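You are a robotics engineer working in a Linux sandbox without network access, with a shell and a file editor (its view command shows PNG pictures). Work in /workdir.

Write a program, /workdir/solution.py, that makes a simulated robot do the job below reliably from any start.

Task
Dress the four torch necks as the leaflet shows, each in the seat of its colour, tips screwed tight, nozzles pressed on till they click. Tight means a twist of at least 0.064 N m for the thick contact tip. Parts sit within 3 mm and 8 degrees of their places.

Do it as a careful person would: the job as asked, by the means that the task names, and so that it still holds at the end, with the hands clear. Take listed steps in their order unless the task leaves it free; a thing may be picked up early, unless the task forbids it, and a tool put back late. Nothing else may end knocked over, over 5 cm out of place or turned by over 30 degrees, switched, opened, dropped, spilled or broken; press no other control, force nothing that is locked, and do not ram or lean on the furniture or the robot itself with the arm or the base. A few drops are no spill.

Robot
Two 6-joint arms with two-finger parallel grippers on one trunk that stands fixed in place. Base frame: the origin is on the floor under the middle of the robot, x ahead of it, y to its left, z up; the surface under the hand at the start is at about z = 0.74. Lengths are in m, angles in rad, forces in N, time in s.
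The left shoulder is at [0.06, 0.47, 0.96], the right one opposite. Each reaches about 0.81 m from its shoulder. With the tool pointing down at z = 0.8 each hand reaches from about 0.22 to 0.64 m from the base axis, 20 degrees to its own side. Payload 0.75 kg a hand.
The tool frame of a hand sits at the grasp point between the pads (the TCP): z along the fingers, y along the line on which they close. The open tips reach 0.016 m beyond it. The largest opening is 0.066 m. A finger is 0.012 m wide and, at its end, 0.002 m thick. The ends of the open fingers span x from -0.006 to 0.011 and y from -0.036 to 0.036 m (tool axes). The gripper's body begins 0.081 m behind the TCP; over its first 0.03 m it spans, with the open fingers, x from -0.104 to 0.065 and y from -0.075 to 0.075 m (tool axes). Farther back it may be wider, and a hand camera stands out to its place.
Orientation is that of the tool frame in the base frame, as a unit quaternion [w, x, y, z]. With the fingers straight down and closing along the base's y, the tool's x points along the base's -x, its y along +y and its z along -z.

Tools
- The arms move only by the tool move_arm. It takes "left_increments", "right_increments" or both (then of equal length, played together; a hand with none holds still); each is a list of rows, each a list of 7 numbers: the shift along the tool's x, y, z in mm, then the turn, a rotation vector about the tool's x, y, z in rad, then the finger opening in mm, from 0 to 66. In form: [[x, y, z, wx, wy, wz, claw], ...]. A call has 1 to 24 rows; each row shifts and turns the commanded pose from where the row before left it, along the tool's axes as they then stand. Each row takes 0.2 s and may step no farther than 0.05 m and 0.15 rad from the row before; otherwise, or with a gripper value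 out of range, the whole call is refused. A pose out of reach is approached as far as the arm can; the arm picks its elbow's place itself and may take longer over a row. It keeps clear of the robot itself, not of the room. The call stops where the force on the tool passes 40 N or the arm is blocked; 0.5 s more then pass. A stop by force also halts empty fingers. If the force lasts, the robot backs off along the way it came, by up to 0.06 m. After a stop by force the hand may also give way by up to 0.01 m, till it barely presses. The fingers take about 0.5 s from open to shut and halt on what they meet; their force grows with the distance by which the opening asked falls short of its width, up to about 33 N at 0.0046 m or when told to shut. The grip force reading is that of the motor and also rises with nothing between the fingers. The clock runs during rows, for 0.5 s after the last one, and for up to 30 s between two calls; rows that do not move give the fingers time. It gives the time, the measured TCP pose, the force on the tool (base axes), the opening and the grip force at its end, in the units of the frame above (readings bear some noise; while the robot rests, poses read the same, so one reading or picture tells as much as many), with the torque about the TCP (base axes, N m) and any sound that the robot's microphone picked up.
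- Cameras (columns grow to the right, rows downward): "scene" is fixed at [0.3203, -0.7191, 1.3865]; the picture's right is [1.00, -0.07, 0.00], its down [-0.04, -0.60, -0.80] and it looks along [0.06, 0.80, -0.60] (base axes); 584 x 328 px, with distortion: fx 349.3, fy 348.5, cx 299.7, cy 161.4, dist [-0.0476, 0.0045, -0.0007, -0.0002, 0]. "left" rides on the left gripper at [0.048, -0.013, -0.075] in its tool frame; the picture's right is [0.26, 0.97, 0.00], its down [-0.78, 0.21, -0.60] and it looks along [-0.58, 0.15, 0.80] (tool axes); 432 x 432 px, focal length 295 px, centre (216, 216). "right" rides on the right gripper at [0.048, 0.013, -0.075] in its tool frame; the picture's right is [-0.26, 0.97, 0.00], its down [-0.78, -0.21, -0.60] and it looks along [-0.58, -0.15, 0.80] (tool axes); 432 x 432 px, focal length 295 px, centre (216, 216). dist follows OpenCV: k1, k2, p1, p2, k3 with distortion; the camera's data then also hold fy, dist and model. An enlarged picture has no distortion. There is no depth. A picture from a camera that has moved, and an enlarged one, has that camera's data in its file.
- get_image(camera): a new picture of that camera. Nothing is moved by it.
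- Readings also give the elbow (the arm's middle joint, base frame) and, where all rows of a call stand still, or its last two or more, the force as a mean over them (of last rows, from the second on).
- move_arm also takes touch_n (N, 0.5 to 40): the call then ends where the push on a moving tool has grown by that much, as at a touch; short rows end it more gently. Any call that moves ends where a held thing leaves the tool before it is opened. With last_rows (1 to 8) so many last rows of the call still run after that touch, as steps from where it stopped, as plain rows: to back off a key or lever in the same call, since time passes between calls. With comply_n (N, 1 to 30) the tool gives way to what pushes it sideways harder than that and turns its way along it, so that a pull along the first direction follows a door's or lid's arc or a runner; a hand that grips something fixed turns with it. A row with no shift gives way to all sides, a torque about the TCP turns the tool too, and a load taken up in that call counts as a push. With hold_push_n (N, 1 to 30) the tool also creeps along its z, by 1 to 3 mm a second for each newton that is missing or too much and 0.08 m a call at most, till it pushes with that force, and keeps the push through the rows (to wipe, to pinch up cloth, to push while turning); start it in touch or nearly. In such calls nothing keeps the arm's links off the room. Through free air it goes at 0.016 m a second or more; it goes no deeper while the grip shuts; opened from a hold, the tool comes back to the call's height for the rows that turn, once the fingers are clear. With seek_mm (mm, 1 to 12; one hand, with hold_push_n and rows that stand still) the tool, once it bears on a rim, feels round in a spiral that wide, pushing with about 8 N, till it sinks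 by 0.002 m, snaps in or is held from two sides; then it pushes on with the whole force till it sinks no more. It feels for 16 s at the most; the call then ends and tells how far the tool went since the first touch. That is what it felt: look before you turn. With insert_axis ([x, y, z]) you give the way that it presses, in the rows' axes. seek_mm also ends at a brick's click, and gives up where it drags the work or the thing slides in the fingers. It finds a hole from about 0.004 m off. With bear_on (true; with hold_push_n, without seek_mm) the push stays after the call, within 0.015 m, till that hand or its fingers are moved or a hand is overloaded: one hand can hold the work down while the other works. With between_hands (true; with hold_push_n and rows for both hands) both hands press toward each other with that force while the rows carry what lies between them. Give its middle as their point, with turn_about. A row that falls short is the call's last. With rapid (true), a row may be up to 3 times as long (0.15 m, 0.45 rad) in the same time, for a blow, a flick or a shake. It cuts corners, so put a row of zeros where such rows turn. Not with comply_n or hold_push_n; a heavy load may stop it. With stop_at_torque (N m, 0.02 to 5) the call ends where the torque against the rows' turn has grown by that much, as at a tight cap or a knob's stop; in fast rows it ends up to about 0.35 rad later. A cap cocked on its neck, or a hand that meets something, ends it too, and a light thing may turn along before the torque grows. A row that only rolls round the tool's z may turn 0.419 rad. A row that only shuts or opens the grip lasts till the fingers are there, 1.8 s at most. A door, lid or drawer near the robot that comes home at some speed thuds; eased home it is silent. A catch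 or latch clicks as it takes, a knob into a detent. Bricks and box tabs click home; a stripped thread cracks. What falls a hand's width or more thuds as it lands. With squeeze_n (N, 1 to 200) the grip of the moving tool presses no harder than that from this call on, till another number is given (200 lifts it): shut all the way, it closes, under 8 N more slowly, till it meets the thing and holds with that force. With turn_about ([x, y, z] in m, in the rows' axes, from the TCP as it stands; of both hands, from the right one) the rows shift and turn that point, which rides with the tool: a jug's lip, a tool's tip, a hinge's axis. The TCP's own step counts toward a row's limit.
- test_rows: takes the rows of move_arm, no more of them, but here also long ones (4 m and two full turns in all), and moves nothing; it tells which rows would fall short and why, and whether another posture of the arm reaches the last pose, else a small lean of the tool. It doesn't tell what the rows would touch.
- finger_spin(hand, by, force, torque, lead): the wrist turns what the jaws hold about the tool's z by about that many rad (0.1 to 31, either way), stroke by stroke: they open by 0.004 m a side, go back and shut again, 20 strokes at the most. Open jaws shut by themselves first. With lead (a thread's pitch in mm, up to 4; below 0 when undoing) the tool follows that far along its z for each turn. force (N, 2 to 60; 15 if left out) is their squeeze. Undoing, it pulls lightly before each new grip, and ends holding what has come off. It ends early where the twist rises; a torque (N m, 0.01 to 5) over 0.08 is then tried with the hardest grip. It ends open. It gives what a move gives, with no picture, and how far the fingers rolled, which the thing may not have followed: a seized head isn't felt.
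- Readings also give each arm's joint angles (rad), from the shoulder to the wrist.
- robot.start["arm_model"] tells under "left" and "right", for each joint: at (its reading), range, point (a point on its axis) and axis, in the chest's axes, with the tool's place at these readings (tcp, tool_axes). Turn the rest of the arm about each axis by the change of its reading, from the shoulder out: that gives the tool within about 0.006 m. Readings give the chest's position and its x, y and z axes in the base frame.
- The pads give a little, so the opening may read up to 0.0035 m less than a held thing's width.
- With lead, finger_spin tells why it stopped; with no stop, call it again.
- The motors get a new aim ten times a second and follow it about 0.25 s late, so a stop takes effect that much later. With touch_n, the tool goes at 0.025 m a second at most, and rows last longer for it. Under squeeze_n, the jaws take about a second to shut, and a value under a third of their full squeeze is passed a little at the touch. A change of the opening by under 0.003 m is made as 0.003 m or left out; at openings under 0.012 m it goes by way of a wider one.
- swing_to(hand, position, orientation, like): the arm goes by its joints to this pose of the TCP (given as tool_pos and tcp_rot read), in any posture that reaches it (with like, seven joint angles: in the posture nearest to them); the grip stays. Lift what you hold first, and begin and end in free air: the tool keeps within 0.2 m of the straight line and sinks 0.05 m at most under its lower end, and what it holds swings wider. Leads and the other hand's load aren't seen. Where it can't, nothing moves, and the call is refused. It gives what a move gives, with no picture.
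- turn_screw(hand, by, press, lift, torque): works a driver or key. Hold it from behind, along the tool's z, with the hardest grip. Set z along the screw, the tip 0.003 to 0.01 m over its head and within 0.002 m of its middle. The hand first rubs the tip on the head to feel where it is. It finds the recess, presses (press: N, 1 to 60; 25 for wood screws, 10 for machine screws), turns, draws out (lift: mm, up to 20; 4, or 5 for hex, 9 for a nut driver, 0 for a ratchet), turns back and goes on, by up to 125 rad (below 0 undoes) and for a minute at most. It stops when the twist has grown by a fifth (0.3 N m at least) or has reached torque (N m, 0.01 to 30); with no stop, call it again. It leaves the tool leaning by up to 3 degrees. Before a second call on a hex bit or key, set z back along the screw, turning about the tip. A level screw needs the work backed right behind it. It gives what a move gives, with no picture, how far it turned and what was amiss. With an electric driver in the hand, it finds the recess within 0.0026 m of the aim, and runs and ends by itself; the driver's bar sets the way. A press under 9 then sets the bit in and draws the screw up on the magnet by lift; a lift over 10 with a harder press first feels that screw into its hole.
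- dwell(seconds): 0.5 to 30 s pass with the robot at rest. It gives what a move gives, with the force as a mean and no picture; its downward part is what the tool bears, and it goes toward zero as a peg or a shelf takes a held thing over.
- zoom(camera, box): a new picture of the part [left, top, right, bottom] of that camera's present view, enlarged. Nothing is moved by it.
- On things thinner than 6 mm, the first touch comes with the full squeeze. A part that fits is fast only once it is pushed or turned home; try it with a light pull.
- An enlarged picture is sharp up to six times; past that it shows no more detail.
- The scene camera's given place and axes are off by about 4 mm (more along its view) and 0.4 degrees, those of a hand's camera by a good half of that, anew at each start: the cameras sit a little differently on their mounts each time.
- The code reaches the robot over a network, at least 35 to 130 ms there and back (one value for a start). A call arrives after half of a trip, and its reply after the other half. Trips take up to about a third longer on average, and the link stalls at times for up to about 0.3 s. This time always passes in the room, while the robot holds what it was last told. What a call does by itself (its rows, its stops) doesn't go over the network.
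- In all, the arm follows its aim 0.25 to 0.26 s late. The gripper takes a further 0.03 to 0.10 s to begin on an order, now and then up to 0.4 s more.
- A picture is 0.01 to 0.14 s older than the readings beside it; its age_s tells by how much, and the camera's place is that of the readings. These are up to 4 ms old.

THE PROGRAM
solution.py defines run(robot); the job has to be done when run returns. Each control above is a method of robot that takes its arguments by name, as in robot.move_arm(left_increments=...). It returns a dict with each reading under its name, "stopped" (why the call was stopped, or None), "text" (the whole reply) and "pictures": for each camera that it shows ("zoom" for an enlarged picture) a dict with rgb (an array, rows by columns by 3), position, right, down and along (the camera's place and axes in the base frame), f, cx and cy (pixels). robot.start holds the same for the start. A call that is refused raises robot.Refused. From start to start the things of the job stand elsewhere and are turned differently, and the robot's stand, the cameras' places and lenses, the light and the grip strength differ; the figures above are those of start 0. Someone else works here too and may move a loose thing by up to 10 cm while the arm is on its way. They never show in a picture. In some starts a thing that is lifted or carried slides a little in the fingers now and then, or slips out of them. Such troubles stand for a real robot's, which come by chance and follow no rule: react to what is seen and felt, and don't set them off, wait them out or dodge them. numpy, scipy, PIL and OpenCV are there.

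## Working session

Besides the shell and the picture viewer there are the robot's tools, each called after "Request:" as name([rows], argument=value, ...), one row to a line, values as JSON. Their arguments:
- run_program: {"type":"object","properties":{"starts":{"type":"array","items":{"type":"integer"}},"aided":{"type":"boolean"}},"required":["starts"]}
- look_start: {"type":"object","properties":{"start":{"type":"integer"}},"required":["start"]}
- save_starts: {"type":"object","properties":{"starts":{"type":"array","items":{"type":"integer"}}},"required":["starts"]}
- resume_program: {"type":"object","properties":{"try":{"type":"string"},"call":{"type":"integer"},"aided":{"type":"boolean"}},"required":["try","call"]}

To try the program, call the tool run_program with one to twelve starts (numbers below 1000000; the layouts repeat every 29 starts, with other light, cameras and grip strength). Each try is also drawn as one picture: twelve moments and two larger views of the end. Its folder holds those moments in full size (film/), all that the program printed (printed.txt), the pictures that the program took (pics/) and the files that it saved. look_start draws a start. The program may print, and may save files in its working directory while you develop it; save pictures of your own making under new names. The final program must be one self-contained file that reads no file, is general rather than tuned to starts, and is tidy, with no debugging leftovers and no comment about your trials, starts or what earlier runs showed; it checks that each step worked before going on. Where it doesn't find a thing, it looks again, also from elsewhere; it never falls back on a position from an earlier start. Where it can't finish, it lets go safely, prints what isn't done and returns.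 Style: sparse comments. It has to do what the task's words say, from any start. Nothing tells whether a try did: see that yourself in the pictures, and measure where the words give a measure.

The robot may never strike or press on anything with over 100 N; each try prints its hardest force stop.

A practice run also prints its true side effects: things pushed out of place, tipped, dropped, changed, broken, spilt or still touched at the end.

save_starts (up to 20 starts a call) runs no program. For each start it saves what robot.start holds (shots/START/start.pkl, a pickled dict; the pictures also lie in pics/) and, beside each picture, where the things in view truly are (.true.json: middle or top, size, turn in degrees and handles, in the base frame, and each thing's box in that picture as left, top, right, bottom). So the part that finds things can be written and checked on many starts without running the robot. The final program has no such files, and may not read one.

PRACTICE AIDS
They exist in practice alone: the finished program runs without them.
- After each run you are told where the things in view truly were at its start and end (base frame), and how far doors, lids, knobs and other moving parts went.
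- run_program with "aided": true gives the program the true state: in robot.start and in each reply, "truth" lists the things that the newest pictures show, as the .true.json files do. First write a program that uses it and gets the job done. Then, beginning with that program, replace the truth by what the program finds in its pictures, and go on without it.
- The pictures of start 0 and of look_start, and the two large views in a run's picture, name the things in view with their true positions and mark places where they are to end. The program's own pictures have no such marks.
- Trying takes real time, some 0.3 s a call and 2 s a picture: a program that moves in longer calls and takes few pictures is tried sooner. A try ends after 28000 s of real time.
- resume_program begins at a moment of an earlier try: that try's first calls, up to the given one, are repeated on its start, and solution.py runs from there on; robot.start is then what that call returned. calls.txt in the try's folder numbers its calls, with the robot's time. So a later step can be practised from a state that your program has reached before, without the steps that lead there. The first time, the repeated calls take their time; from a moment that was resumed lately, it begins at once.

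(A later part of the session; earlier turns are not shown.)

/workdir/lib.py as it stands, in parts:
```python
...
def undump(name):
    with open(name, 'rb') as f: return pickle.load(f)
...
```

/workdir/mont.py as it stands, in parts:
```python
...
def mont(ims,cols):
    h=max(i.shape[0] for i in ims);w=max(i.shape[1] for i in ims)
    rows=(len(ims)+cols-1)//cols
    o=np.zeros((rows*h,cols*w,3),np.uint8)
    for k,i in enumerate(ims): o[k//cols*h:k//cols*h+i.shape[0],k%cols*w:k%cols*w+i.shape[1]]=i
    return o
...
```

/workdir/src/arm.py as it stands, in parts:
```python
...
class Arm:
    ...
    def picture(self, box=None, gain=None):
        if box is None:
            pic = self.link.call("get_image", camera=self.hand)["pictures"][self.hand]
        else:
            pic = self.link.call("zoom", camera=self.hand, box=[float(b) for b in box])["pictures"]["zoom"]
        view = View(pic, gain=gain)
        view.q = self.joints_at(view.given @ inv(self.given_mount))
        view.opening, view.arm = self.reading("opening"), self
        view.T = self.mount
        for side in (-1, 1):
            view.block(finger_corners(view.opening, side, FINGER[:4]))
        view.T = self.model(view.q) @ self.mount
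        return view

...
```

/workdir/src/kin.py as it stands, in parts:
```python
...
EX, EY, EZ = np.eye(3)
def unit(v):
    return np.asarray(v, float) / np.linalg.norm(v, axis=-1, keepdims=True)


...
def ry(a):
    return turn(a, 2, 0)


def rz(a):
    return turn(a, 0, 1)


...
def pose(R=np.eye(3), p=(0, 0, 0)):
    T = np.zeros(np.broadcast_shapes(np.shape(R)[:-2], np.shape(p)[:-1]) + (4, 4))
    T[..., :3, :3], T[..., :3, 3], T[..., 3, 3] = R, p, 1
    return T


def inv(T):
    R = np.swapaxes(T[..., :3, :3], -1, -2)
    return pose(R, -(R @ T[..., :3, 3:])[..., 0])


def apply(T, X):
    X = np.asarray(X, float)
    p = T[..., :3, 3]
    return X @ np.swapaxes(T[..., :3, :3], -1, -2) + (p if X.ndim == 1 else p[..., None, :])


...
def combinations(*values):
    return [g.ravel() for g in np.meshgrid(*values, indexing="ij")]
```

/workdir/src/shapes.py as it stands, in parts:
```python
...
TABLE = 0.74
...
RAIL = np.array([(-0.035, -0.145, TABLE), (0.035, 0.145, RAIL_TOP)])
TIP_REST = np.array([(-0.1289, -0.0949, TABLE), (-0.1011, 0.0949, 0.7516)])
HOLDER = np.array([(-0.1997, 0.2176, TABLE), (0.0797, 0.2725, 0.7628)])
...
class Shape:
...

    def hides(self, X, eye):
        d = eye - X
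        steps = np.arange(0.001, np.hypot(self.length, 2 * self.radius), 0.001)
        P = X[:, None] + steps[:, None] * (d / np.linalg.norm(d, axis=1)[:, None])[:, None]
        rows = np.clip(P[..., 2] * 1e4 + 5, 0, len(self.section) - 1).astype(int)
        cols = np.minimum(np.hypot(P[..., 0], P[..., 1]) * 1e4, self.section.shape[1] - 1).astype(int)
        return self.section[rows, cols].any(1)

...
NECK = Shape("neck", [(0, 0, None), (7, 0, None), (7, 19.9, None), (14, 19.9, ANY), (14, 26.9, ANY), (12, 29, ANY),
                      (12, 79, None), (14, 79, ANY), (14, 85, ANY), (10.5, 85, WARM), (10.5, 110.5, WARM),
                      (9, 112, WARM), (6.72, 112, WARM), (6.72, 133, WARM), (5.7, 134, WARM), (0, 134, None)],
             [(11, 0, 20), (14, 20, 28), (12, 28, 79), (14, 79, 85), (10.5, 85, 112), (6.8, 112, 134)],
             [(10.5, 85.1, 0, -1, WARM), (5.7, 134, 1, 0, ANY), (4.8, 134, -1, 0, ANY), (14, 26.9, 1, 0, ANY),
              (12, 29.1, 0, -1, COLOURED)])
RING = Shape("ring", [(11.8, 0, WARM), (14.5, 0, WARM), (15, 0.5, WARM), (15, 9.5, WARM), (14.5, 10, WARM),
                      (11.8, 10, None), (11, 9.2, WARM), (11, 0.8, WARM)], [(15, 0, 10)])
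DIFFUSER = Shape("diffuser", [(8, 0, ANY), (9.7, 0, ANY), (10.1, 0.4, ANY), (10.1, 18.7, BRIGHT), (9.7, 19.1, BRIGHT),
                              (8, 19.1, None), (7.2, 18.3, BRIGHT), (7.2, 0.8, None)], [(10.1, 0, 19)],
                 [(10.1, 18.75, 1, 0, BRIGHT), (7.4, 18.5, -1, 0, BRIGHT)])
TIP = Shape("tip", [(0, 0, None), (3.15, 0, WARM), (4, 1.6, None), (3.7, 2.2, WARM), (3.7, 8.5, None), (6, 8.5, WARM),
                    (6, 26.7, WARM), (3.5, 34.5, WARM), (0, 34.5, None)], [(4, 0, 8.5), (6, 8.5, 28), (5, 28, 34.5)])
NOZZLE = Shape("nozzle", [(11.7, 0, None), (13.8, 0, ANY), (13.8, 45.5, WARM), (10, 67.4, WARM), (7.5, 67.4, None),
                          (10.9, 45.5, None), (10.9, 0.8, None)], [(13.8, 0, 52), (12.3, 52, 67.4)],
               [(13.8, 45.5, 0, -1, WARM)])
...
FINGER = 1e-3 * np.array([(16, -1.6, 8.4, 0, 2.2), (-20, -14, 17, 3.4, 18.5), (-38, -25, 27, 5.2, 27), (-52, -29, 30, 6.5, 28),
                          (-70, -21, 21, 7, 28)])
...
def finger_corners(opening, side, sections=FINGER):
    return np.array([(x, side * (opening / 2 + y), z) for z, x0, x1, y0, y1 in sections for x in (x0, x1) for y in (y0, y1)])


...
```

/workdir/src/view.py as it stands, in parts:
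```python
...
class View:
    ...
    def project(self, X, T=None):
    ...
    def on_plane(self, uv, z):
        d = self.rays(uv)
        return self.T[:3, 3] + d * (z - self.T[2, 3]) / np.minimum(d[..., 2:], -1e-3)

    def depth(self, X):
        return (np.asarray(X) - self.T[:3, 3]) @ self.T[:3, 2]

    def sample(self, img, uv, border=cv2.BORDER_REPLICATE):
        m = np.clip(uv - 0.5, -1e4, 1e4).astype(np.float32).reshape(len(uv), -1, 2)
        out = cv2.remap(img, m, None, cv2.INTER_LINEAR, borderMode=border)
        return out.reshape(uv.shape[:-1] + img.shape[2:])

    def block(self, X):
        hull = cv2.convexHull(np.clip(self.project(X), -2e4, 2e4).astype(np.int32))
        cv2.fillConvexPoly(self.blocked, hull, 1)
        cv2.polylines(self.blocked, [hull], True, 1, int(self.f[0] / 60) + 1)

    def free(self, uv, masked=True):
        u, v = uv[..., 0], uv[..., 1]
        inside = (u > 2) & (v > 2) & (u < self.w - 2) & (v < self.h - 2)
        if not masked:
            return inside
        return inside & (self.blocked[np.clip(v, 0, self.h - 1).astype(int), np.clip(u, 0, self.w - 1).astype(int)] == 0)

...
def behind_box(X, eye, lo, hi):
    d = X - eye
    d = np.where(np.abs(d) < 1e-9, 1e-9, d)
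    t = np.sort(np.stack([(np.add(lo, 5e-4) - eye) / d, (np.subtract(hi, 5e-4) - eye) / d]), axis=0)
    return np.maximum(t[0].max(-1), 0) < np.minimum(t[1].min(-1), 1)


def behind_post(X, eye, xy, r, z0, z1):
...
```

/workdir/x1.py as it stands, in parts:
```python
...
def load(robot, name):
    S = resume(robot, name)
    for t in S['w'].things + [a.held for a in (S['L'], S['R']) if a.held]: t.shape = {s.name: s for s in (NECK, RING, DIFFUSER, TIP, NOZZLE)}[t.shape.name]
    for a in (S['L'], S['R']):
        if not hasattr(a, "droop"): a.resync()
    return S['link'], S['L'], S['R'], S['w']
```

View /workdir/v/a.png

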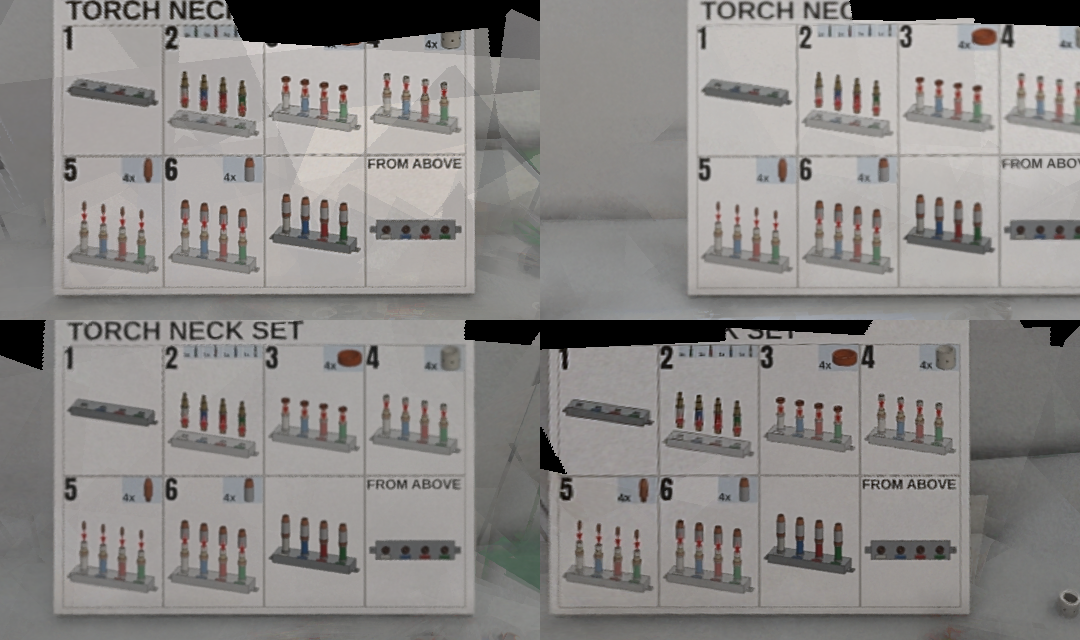

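View /workdir/v/b.png

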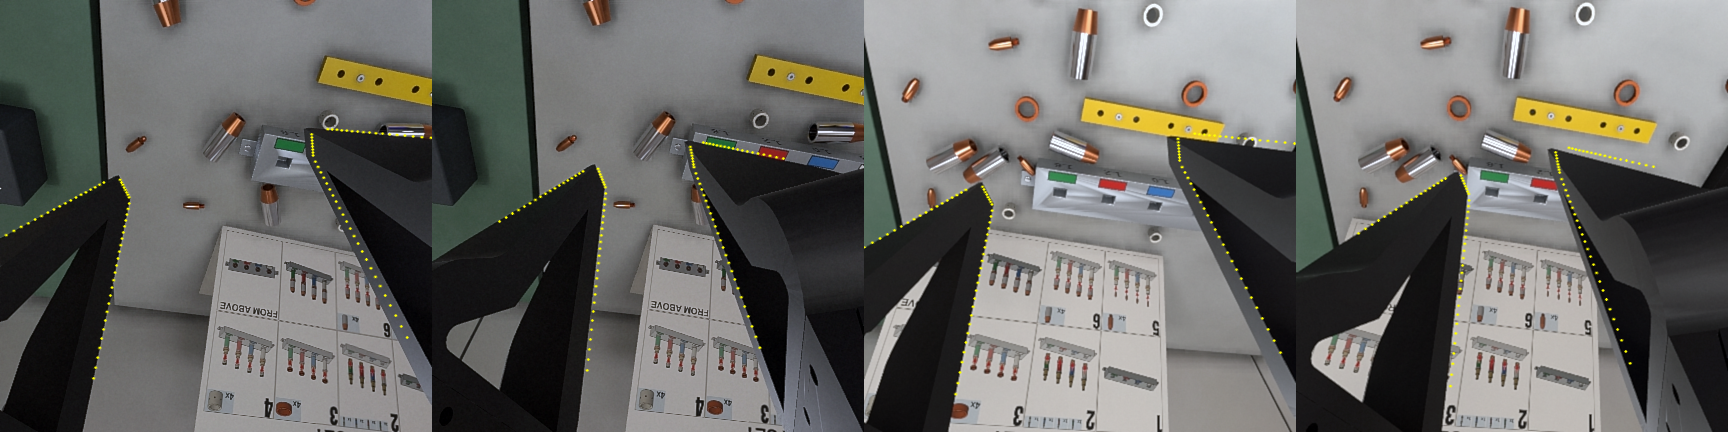

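```bash
cd /workdir; cat > src/world.py <<'EOF'


class Thing:
    """A part: T is its pose in the world, or in the tool frame while it is held."""

    def __init__(self, shape, T, colour=None):
        self.shape, self.T, self.colour = shape, T, colour
        self.station = None
        self.known = shape not in (NECK, TIP)
        self.setbacks = []

    def __repr__(self):
        return f"{self.colour or ''} {self.shape.name}".strip()

    @property
    def middle(self):
        return apply(self.T, self.shape.length / 2 * EZ)

    @property
    def upright(self):
        return abs(self.T[2, 2]) > 0.8


def box_distance(X, lo, hi):
    d = np.maximum(lo - X, X - hi)
    return np.sqrt((np.maximum(d, 0) ** 2).sum(-1)) + np.minimum(d.max(-1), 0)


def corners(lo, hi):
    return np.column_stack(combinations(*zip(lo, hi)))


class Leaflet:
    """A wedge whose front leans back from the y axis of T, between two values of y."""

    def __init__(self, T, lo, hi, slope=1.05, height=0.27):
        self.T, self.span = T, (lo, hi)
        run = height / np.tan(slope)
        self.corners = apply(T, [(x, y, z) for y in self.span for x, z in ((0, 0), (run, height), (2 * run, 0))])
        self.planes = ConvexHull(self.corners).equations

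    def distance(self, X):
        return (X @ self.planes[:, :3].T + self.planes[:, 3]).max(-1)


class World:
    def __init__(self):
        self.things = []
        self.boxes = [RAIL, RAIL_LUGS, TIP_REST, HOLDER] + NEIGHBOURS
        self.leaflet = Leaflet(pose(p=(0.085, 0, TABLE)), -0.5, 0.6)

    def gaps(self, X, skip=(), within=0.035):
        """The distance of each point from the table and what stands on it; exact up to within."""
        flat = np.reshape(X, (-1, 3))
        out = np.minimum(flat[:, 2] - TABLE, within)
        i = np.flatnonzero(flat[:, 0] > self.leaflet.corners[:, 0].min() - within)
        out[i] = np.minimum(out[i], self.leaflet.distance(flat[i]))
        low = np.flatnonzero(flat[:, 2] < 0.92 + within)
        P, d = flat[low], out[low]
        x, y, z = P.T.copy()

        def near(lo, hi):
            return np.flatnonzero((z < hi[2] + within) & (y > lo[1] - within) & (y < hi[1] + within)
                                  & (x > lo[0] - within) & (x < hi[0] + within))
        for lo, hi in self.boxes:
            i = near(lo, hi)
            d[i] = np.minimum(d[i], box_distance(P[i], lo, hi))
        for t in self.things:
            if t not in skip:
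                ends = np.array([t.T[:3, 3], t.T[:3, 3] + t.shape.length * t.T[:3, 2]])
                i = near(ends.min(0) - t.shape.radius, ends.max(0) + t.shape.radius)
                if len(i):
                    d[i] = np.minimum(d[i], t.shape.distance((P[i] - t.T[:3, 3]) @ t.T[:3, :3]))
        out[low] = d
        return out.reshape(np.shape(X)[:-1])

    def hidden(self, X, eye, skip=()):
        out = behind_box(X, eye, *RAIL) | behind_box(X, eye, *HOLDER) | behind_box(X, eye, *TIP_REST)
        centre = X.mean(0)
        ray, size = unit(centre - eye), np.linalg.norm(X - centre, axis=1).max()
        for t in self.things:
            if t not in skip and np.linalg.norm(np.cross(t.middle - eye, ray)) < size + t.shape.length:
                out |= t.shape.covers(t.T, X, eye)
        return out
EOF
python - <<'EOF'
s=open('/workdir/src/shapes.py').read()
s=s.replace("SEATS = ","""RAIL_LUGS = np.array([(-0.012, -0.167, TABLE), (0.012, 0.167, 0.749)])
NEIGHBOURS = [np.array([(-0.3, -1, TABLE), (0.6, -0.44, 0.88)]), np.array([(-0.3, 0.46, TABLE), (0.6, 1, 0.85)])]
WORK_AREA = np.array([(-0.279, -0.357), (0.29, 0.42)])
POCKETS = np.array([(0.07 * i - 0.165, 0.245, 0.7436) for i in range(4)])
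SEATS = """,1)
s=s.replace("    def hides(self","""    def covers(self, T, X, eye):
        P, e = apply(inv(T), X), apply(inv(T), eye)
        return np.any([behind_post(P, e, (0, 0), r + 0.0006, z0, z1) for r, z0, z1 in self.posts], 0)

    def hides(self""")
open('/workdir/src/shapes.py','w').write(s)
EOF
cat > src/find.py <<'EOF'


def find_leaflet(views):
    """Triangulates the print on the leaflet and lays a plane through it."""
    sift, marks, points = cv2.SIFT_create(500), [], []
    for v in views:
        far = v.on_plane(np.stack(np.meshgrid(np.arange(v.w), np.arange(v.h)), -1), TABLE)[..., 0] > 0.12
        keys, looks = sift.detectAndCompute(np.clip(v.rgb.mean(2), 0, 255).astype(np.uint8), np.uint8(far & (v.blocked == 0)))
        if len(keys) > 20:
            marks.append((v.T[:3, 3], unit(v.rays(np.array([k.pt for k in keys]) + 0.5)), looks))
    for k, (eye, rays, looks) in enumerate(marks):
        for other_eye, other_rays, other_looks in marks[:k]:
            pairs = [(a.queryIdx, a.trainIdx) for a, b in cv2.BFMatcher().knnMatch(looks, other_looks, 2) if a.distance < 0.75 * b.distance]
            if pairs:
                a, b, gap = rays[np.array(pairs)[:, 0]], other_rays[np.array(pairs)[:, 1]], other_eye - eye
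                n = np.cross(a, b)
                size = np.maximum(np.linalg.norm(n, axis=1), 1e-6)
                X = eye + a * ((np.cross(gap, b) * n).sum(1) / size ** 2)[:, None]
                points += list(X[(size > 0.15) & (np.abs(n @ gap) < 0.002 * size) & (X[:, 2] > TABLE + 0.015) & (X[:, 0] > 0.1)])
    if len(points) < 60:
        return None
    P, best = np.array(points), []
    for a, b, c in np.random.default_rng(0).choice(P, (400, 3)):
        n = np.cross(b - a, c - a)
        if np.linalg.norm(n) > 1e-4 and abs(unit(n)[0]) > 0.6:
            best = max(best, P[np.abs((P - a) @ unit(n)) < 0.003], key=len)
    if len(best) < 50:
        return None
    middle = best.mean(0)
    n = np.linalg.svd(best - middle, full_matrices=False)[2][2]
    n *= -np.sign(n[0])
    R, slope = rz(np.arctan2(-n[1], -n[0])), np.arccos(n[2])
    T = pose(R, middle - (middle[2] - TABLE) * (EZ + R[:, 0] / np.tan(slope)))
    y = np.sort(apply(inv(T), best)[:, 1])
    return Leaflet(T, min(y[2], y[-3] - LEAFLET_WIDTH), max(y[-3], y[2] + LEAFLET_WIDTH), slope)


def warmth(rgb):
    """How much each pixel looks like copper or like the orange of the rings."""
    r, g, b = np.moveaxis(rgb, -1, 0)
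    hue = (g - b) / np.maximum(r - b, 1)
    return np.clip(((r - b) / (r + 12) - 0.16) / 0.16, 0, 1) * np.clip((0.68 - hue) / 0.08, 0, 1) * np.clip((hue - 0.06) / 0.06, 0, 1)


class Overview:
    """Maps of a patch of the table, merged from several views: warmth, lightness and detail at a given height."""

    CELL = 0.0015

    def __init__(self, world, views, area, floor=TABLE):
        self.floor, self.sources = floor, []
        self.xy = np.stack(np.meshgrid(*(np.arange(a, b, self.CELL) for a, b in area.T), indexing="ij"), -1)
        solids = [world.leaflet.corners] + [corners(*b) for b in world.boxes[:4] if b[1, 2] > floor + 0.002]
        solids += [apply(t.T, t.shape.shell) for t in world.things if t.station is not None]
        for v in views:
            free = 1 - v.covered(solids)
            grey = np.log(v.rgb.mean(2) + 12)
            light = grey - np.log(cv2.medianBlur(np.clip(v.rgb.mean(2), 0, 255).astype(np.uint8), 51) + np.float32(12))
            smooth = cv2.GaussianBlur(grey, (0, 0), 0.8)
            detail = cv2.dilate(smooth, np.ones((5, 5))) - cv2.erode(smooth, np.ones((5, 5)))
            layers = [warmth(v.rgb), np.clip(2.5 * light, -1, 1), np.clip(6 * detail - 0.4, 0, 1), np.ones_like(grey)]
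            self.sources.append((v, (np.dstack(layers) * free[..., None]).astype(np.float32)))

    def at(self, height):
        X = np.dstack([self.xy, np.full(self.xy.shape[:2], self.floor + height)])
        total = np.zeros(X.shape[:2] + (4,), np.float32)
        for v, layers in self.sources:
            d = v.T[:3, 3] - X
            weight = (d[..., 2] ** 2 / (d ** 2).sum(-1)) ** 2 * (v.depth(X) > 0.05)
            total += v.sample(layers, v.project(X), cv2.BORDER_CONSTANT) * weight[..., None].astype(np.float32)
        return total[..., :3] / (total[..., 3:] + 0.02), np.minimum(total[..., 3] * 10, 1)


def band(u, v, u0, u1, r0, r1):
    return (u > u0) & (u < u1) & (np.abs(v) < r0 + (r1 - r0) * (u - u0) / (u1 - u0))


def patterns(shape, upright, yaw):
    """Height and terms (map, weight, region) that tell a part in the maps; regions are given in mm."""
    x, y = np.meshgrid(*[1e3 * Overview.CELL * np.arange(-n, n + 1) for n in [int((shape.length / 2 + 0.02) / Overview.CELL)] * 2],
                       indexing="ij")
    r, u, v = np.hypot(x, y), x * np.cos(yaw) + y * np.sin(yaw), y * np.cos(yaw) - x * np.sin(yaw)
    if shape is RING:
        return 0.009, [(0, 1, (r > 11) & (r < 15)), (0, -0.6, r < 7), (0, -0.6, (r > 19) & (r < 23))]
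    if shape is DIFFUSER and upright:
        return 0.019, [(1, 0.9, (r > 7.5) & (r < 10)), (1, -0.5, r < 6.3), (1, -0.4, (r > 11.3) & (r < 13.5)), (0, -1, r < 11)]
    if shape is NOZZLE and upright:
        return 0.06, [(0, 1, (r > 8) & (r < 11)), (0, -1, (r > 17) & (r < 21))]
    if shape is TIP:
        return 0.006, [(0, 1, band(u, v, -16, 16, 4.5, 4.5)), (0, -1.5, band(u, v, -23, 23, 12, 12) & ~band(u, v, -19, 19, 8, 8))]
    if shape is NOZZLE:
        cone = band(u, v, 13, 32, 12, 9)
        return 0.013, [(0, 0.7, cone), (0, -0.7, band(u, v, -5, 40, 20, 17) & ~band(u, v, 9, 36, 16, 13)),
                       (2, 0.4, band(u, v, -32, 8, 12, 12))]
    half, radius = 500 * shape.length, 1e3 * shape.radius
    return shape.radius, [(2, 0.9, band(u, v, -half, half, radius, radius)), (0, -1, band(u, v, -half, half, radius, radius)),
                          (2, -0.9, band(u, v, -half - 12, half + 12, radius + 12, radius + 12)
                           & ~band(u, v, -half - 6, half + 6, radius + 6, radius + 6))]


def resting(shape, upright, xy, yaw, floor=TABLE):
    """The pose of a part with its middle over xy; a lying one points its top toward yaw."""
    if upright:
        return pose(p=(*xy, floor))
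    R = rz(yaw) @ ry(np.pi / 2)
    return pose(R, np.array((*xy, floor + shape.radius)) - R[:, 2] * shape.length / 2)


def candidates(overview, shape, upright):
    """The likeliest poses of a kind of part, each with its score."""
    yaws = [0] if upright else np.arange(0, 6.28 if shape is NOZZLE else 3.14, np.pi / 12)
    maps, scores = overview.at(patterns(shape, upright, 0)[0])[0], []
    for yaw in yaws:
        terms = patterns(shape, upright, yaw)[1]
        scores.append(sum(cv2.filter2D(maps[..., k].copy(), -1, sum(w * m / m.sum() for i, w, m in terms if i == k).astype(np.float32),
                                       borderType=cv2.BORDER_CONSTANT) for k in {t[0] for t in terms}))
    best, turn_of = np.max(scores, 0), np.argmax(scores, 0)
    peaks = np.argwhere((best >= cv2.dilate(best, np.ones((13, 13)))) & (best > 0.3))
    return sorted(((best[i, j], resting(shape, upright, overview.xy[i, j], yaws[turn_of[i, j]], overview.floor)) for i, j in peaks),
                  key=lambda c: -c[0])[:12]
EOF
python - <<'EOF'
s=open('/workdir/src/view.py').read()
a=s.index('    def block(self'); b=s.index('    def free(')
s=s[:a]+'''    def covered(self, solids):
        """Marks the blocked pixels and those that show one of these convex solids."""
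        mask = self.blocked.copy()
        for X in solids:
            X = np.vstack([X, np.linspace(X, X.mean(0), 4).reshape(-1, 3)])
            X = X[self.depth(X) > 0.004]
            if len(X) > 2:
                hull = cv2.convexHull(np.clip(self.project(X), -2e4, 2e4).astype(np.int32))
                cv2.fillConvexPoly(mask, hull, 1)
                cv2.polylines(mask, [hull], True, 1, int(self.f[0] / 60) + 1)
        return mask

'''+s[b:]
open('/workdir/src/view.py','w').write(s)
s=open('/workdir/src/arm.py').read()
s=s.replace('''        for side in (-1, 1):
            view.block(finger_corners(view.opening, side, FINGER[:4]))
''','''        view.blocked = view.covered([finger_corners(view.opening, side, FINGER[:4]) for side in (-1, 1)])
''')
open('/workdir/src/arm.py','w').write(s)
s=open('/workdir/src/shapes.py').read().replace("POCKETS =","LEAFLET_WIDTH = 0.42\nPOCKETS =");open('/workdir/src/shapes.py','w').write(s)
s=open('/workdir/mk').read().replace("parts plan","parts find plan");open('/workdir/mk','w').write(s)
EOF
./mk; cat > t23.py <<'EOF'
exec(open('off.py').read())
import json,glob
def truth(s):
    things={}
    for f in glob.glob(f'shots/{s}/pics/*.true.json'):
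        d=json.load(open(f)); d=d if isinstance(d,list) else d.get('things',d)
        for t in d: things[(t['name'],tuple(np.round(t['centre'][:2],3)))]=t
    T=list(things.values()); off=[np.array(t['centre']) for t in T if t['name'].startswith('red')][0]-(0.045,0.245,0.811)
    return [(t['name'].split()[-1],np.array(t['centre'])-off,t['yaw']) for t in T]
def views(s): return [v for v in undump('runs/028_start%d/views.pkl'%s) if v.hand!='s' and (getattr(v,'tag','')=='survey' or getattr(v,'quality',(0,0))[1]>.6)]
def necks(w):
    for p in POCKETS: w.things.append(Thing(NECK,pose(p=p))); w.things[-1].station=p
EOF
cat > t24.py <<'EOF'
exec(open('t23.py').read())
ims=[]
for s in (2,4,5,7,12,14,17):
    V=views(s); w=World(); necks(w); t=time.time(); L=find_leaflet(V); w.leaflet=L
    print(s,len(V),'leaf',L.T[:2,3],np.degrees(np.arctan2(L.T[1,0],L.T[0,0])).round(1),np.round(L.span,3),'%.1fs'%(time.time()-t)); t=time.time()
    O=Overview(w,V,WORK_AREA); tr=truth(s)
    for sh,up in ((RING,1),(DIFFUSER,1),(TIP,0),(NOZZLE,0),(NOZZLE,1),(DIFFUSER,0),(NECK,0)):
        out=[]
        for sc,T in candidates(O,sh,up):
            m=Thing(sh,T).middle; n=min(tr,key=lambda t:np.linalg.norm(t[1][:2]-m[:2])); d=np.linalg.norm(n[1][:2]-m[:2])
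            out.append('%.2f%s'%(sc,'*' if d<0.005 and n[0]==sh.name else n[0][0] if d<0.035 else '?'))
        print('   ',sh.name,up,*out)
    print('    %.1fs'%(time.time()-t))
    if s in (7,12):
        m,c=O.at(0.01); ims.append(np.clip(np.dstack([m[...,2]*255,m[...,1]*127+128,m[...,0]*255])*c[...,None],0,255).astype('u1')[::-1,::-1])
cv2.imwrite('v/a.png',mont(ims,2))
EOF
python t24.py
```

```text
2 25 leaf [ 0.1673 -0.0192] -5.6 [-0.231  0.216] 1.2s
    ring 1 0.94* 0.88* 0.86* 0.83*
    diffuser 1 1.29* 1.25* 1.25* 0.99* 0.33? 0.31?
    tip 0 0.92? 0.91* 0.90? 0.87* 0.56r 0.55r 0.54r 0.54r 0.54r 0.53r 0.52r 0.52r
    nozzle 0 0.99* 0.96? 0.91* 0.87? 0.82? 0.79? 0.70? 0.69n 0.68n 0.60t 0.54? 0.52d
    nozzle 1 0.57n 0.55r 0.52r 0.47r 0.44? 0.40r 0.39n 0.39t 0.37t 0.37r 0.33? 0.32t
    diffuser 0 0.77* 0.68* 0.66* 0.56d 0.56* 0.55? 0.54? 0.49n 0.44n 0.42? 0.41? 0.40?
    neck 0 0.35d 0.34d 0.34d 0.33n 0.33? 0.31? 0.31? 0.31? 0.31? 0.31? 0.31? 0.31?
    4.1s
4 23 leaf [0.1558 0.0977] 8.4 [-0.249  0.203] 0.8s
    ring 1 0.90* 0.89* 0.69* 0.65* 0.34r
    diffuser 1 1.20* 1.16* 0.97* 0.94* 0.42? 0.35? 0.33? 0.31?
    tip 0 0.95* 0.92? 0.88* 0.79? 0.57r 0.54n 0.54r 0.53r 0.52n 0.50r 0.49r 0.49?
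    nozzle 0 1.01? 0.97* 0.92? 0.87n 0.86n 0.71? 0.69? 0.68? 0.68? 0.67? 0.66? 0.63?
    nozzle 1 0.68r 0.57? 0.45r 0.36? 0.36r 0.33n 0.32r 0.31?
    diffuser 0 0.79* 0.71d 0.71* 0.65d 0.54? 0.52? 0.49n 0.49? 0.46? 0.46? 0.45? 0.45?
    neck 0 0.45? 0.43? 0.41n 0.34? 0.33? 0.32? 0.31?
    3.6s
5 23 leaf [ 0.1542 -0.0057] -4.1 [-0.263  0.274] 0.8s
    ring 1 0.93* 0.92* 0.91* 0.90*
    diffuser 1 1.29* 1.14* 1.11* 1.11* 0.37?
    tip 0 0.94* 0.92? 0.89? 0.86* 0.56r 0.55r 0.54? 0.53r 0.53r 0.53r 0.53r 0.51r
    nozzle 0 1.07? 0.99? 0.98* 0.91* 0.73? 0.70? 0.68n 0.68? 0.65? 0.63? 0.55? 0.52?
    nozzle 1 0.71? 0.65r 0.53r 0.47? 0.44t 0.43t 0.42t 0.41? 0.41r 0.40r 0.40? 0.39r
    diffuser 0 0.72* 0.67d 0.67* 0.65d 0.55? 0.54? 0.48? 0.46? 0.46? 0.46? 0.45? 0.45?
    neck 0 0.46? 0.42? 0.41? 0.36? 0.33d 0.32? 0.32? 0.32? 0.31? 0.31? 0.31?
    3.7s
7 26 leaf [0.1538 0.0422] -4.3 [-0.224  0.225] 0.9s
    ring 1 0.93* 0.93* 0.92* 0.85*
    diffuser 1 1.21* 1.18* 1.15* 1.12* 0.44? 0.31?
    tip 0 0.90* 0.89? 0.86* 0.85? 0.55r 0.53r 0.52r 0.52r 0.51r 0.51r 0.48? 0.47r
    nozzle 0 0.95? 0.93? 0.92* 0.88n 0.83r 0.78d 0.71? 0.64n 0.63n 0.59? 0.52t 0.48t
    nozzle 1 0.91r 0.60? 0.46r 0.41t 0.40t 0.40t 0.38? 0.36r 0.36? 0.35r 0.30r
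    diffuser 0 0.72* 0.68* 0.66* 0.64* 0.52? 0.45n 0.43n 0.43? 0.42? 0.42? 0.41? 0.41?
    neck 0 0.40n 0.38d 0.38? 0.34d 0.34? 0.34? 0.33? 0.33? 0.33? 0.33? 0.32? 0.32?
    3.9s
12 26 leaf [ 0.1114 -0.0243] -2.6 [-0.302  0.142] 0.9s
    ring 1 0.93* 0.90* 0.89* 0.86*
    diffuser 1 1.08* 1.04* 1.04* 0.98* 0.42? 0.32? 0.31? 0.31?
    tip 0 0.88* 0.86* 0.85? 0.76? 0.55r 0.55r 0.54r 0.54r 0.53r 0.52r 0.52r 0.52n
    nozzle 0 0.96? 0.95? 0.95* 0.88* 0.81n 0.75n 0.72? 0.67? 0.65? 0.64n 0.63? 0.61?
    nozzle 1 0.71r 0.70r 0.63n 0.40r 0.39? 0.39r 0.37? 0.37? 0.36n 0.35n
    diffuser 0 0.76* 0.70* 0.70* 0.63* 0.50? 0.46n 0.45? 0.44? 0.42? 0.42? 0.42? 0.40?
    neck 0 0.36? 0.34? 0.32? 0.32? 0.30? 0.30?
    3.7s
14 25 leaf [0.1579 0.0064] -7.2 [-0.179  0.284] 0.8s
    ring 1 0.95* 0.91* 0.91* 0.80?
    diffuser 1 1.21* 1.09* 1.09* 1.00* 0.40? 0.39? 0.35? 0.34n 0.31? 0.30?
    tip 0 0.93? 0.92* 0.89* 0.78* 0.59? 0.57? 0.57n 0.55? 0.55r 0.54? 0.54r 0.52r
    nozzle 0 1.02* 0.98? 0.91? 0.90n 0.72? 0.67n 0.67? 0.67t 0.64? 0.63t 0.61? 0.59t
    nozzle 1 0.53n 0.50? 0.49? 0.46n 0.44r 0.43? 0.43? 0.41r 0.40r 0.34r 0.34? 0.32?
    diffuser 0 0.72* 0.65d 0.63* 0.62* 0.56? 0.54? 0.53n 0.50? 0.48n 0.48? 0.48? 0.46?
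    neck 0 0.45? 0.39? 0.36n 0.35? 0.31? 0.31? 0.31? 0.31?
    3.9s
17 24 leaf [0.1594 0.0616] 3.8 [-0.189  0.259] 0.9s
    ring 1 0.93* 0.91* 0.82* 0.67*
    diffuser 1 1.26* 1.22* 1.13* 1.07* 0.44? 0.39? 0.36d 0.36d 0.36? 0.30d
    tip 0 0.94* 0.88? 0.87* 0.87? 0.57? 0.54r 0.52r 0.52r 0.51r 0.51r 0.50r 0.47n
    nozzle 0 0.99* 0.97* 0.95? 0.84? 0.73? 0.71n 0.70? 0.64? 0.64? 0.64? 0.62? 0.62?
    nozzle 1 0.67? 0.63? 0.57r 0.56r 0.53r 0.49? 0.47r 0.42? 0.41? 0.39? 0.36n 0.35?
    diffuser 0 0.70* 0.67* 0.64* 0.60d 0.48? 0.46n 0.45? 0.45? 0.45? 0.43? 0.40? 0.40?
    neck 0 0.39? 0.37? 0.35? 0.33? 0.32? 0.32? 0.32? 0.32? 0.32? 0.31? 0.31? 0.31?
    3.7s
```

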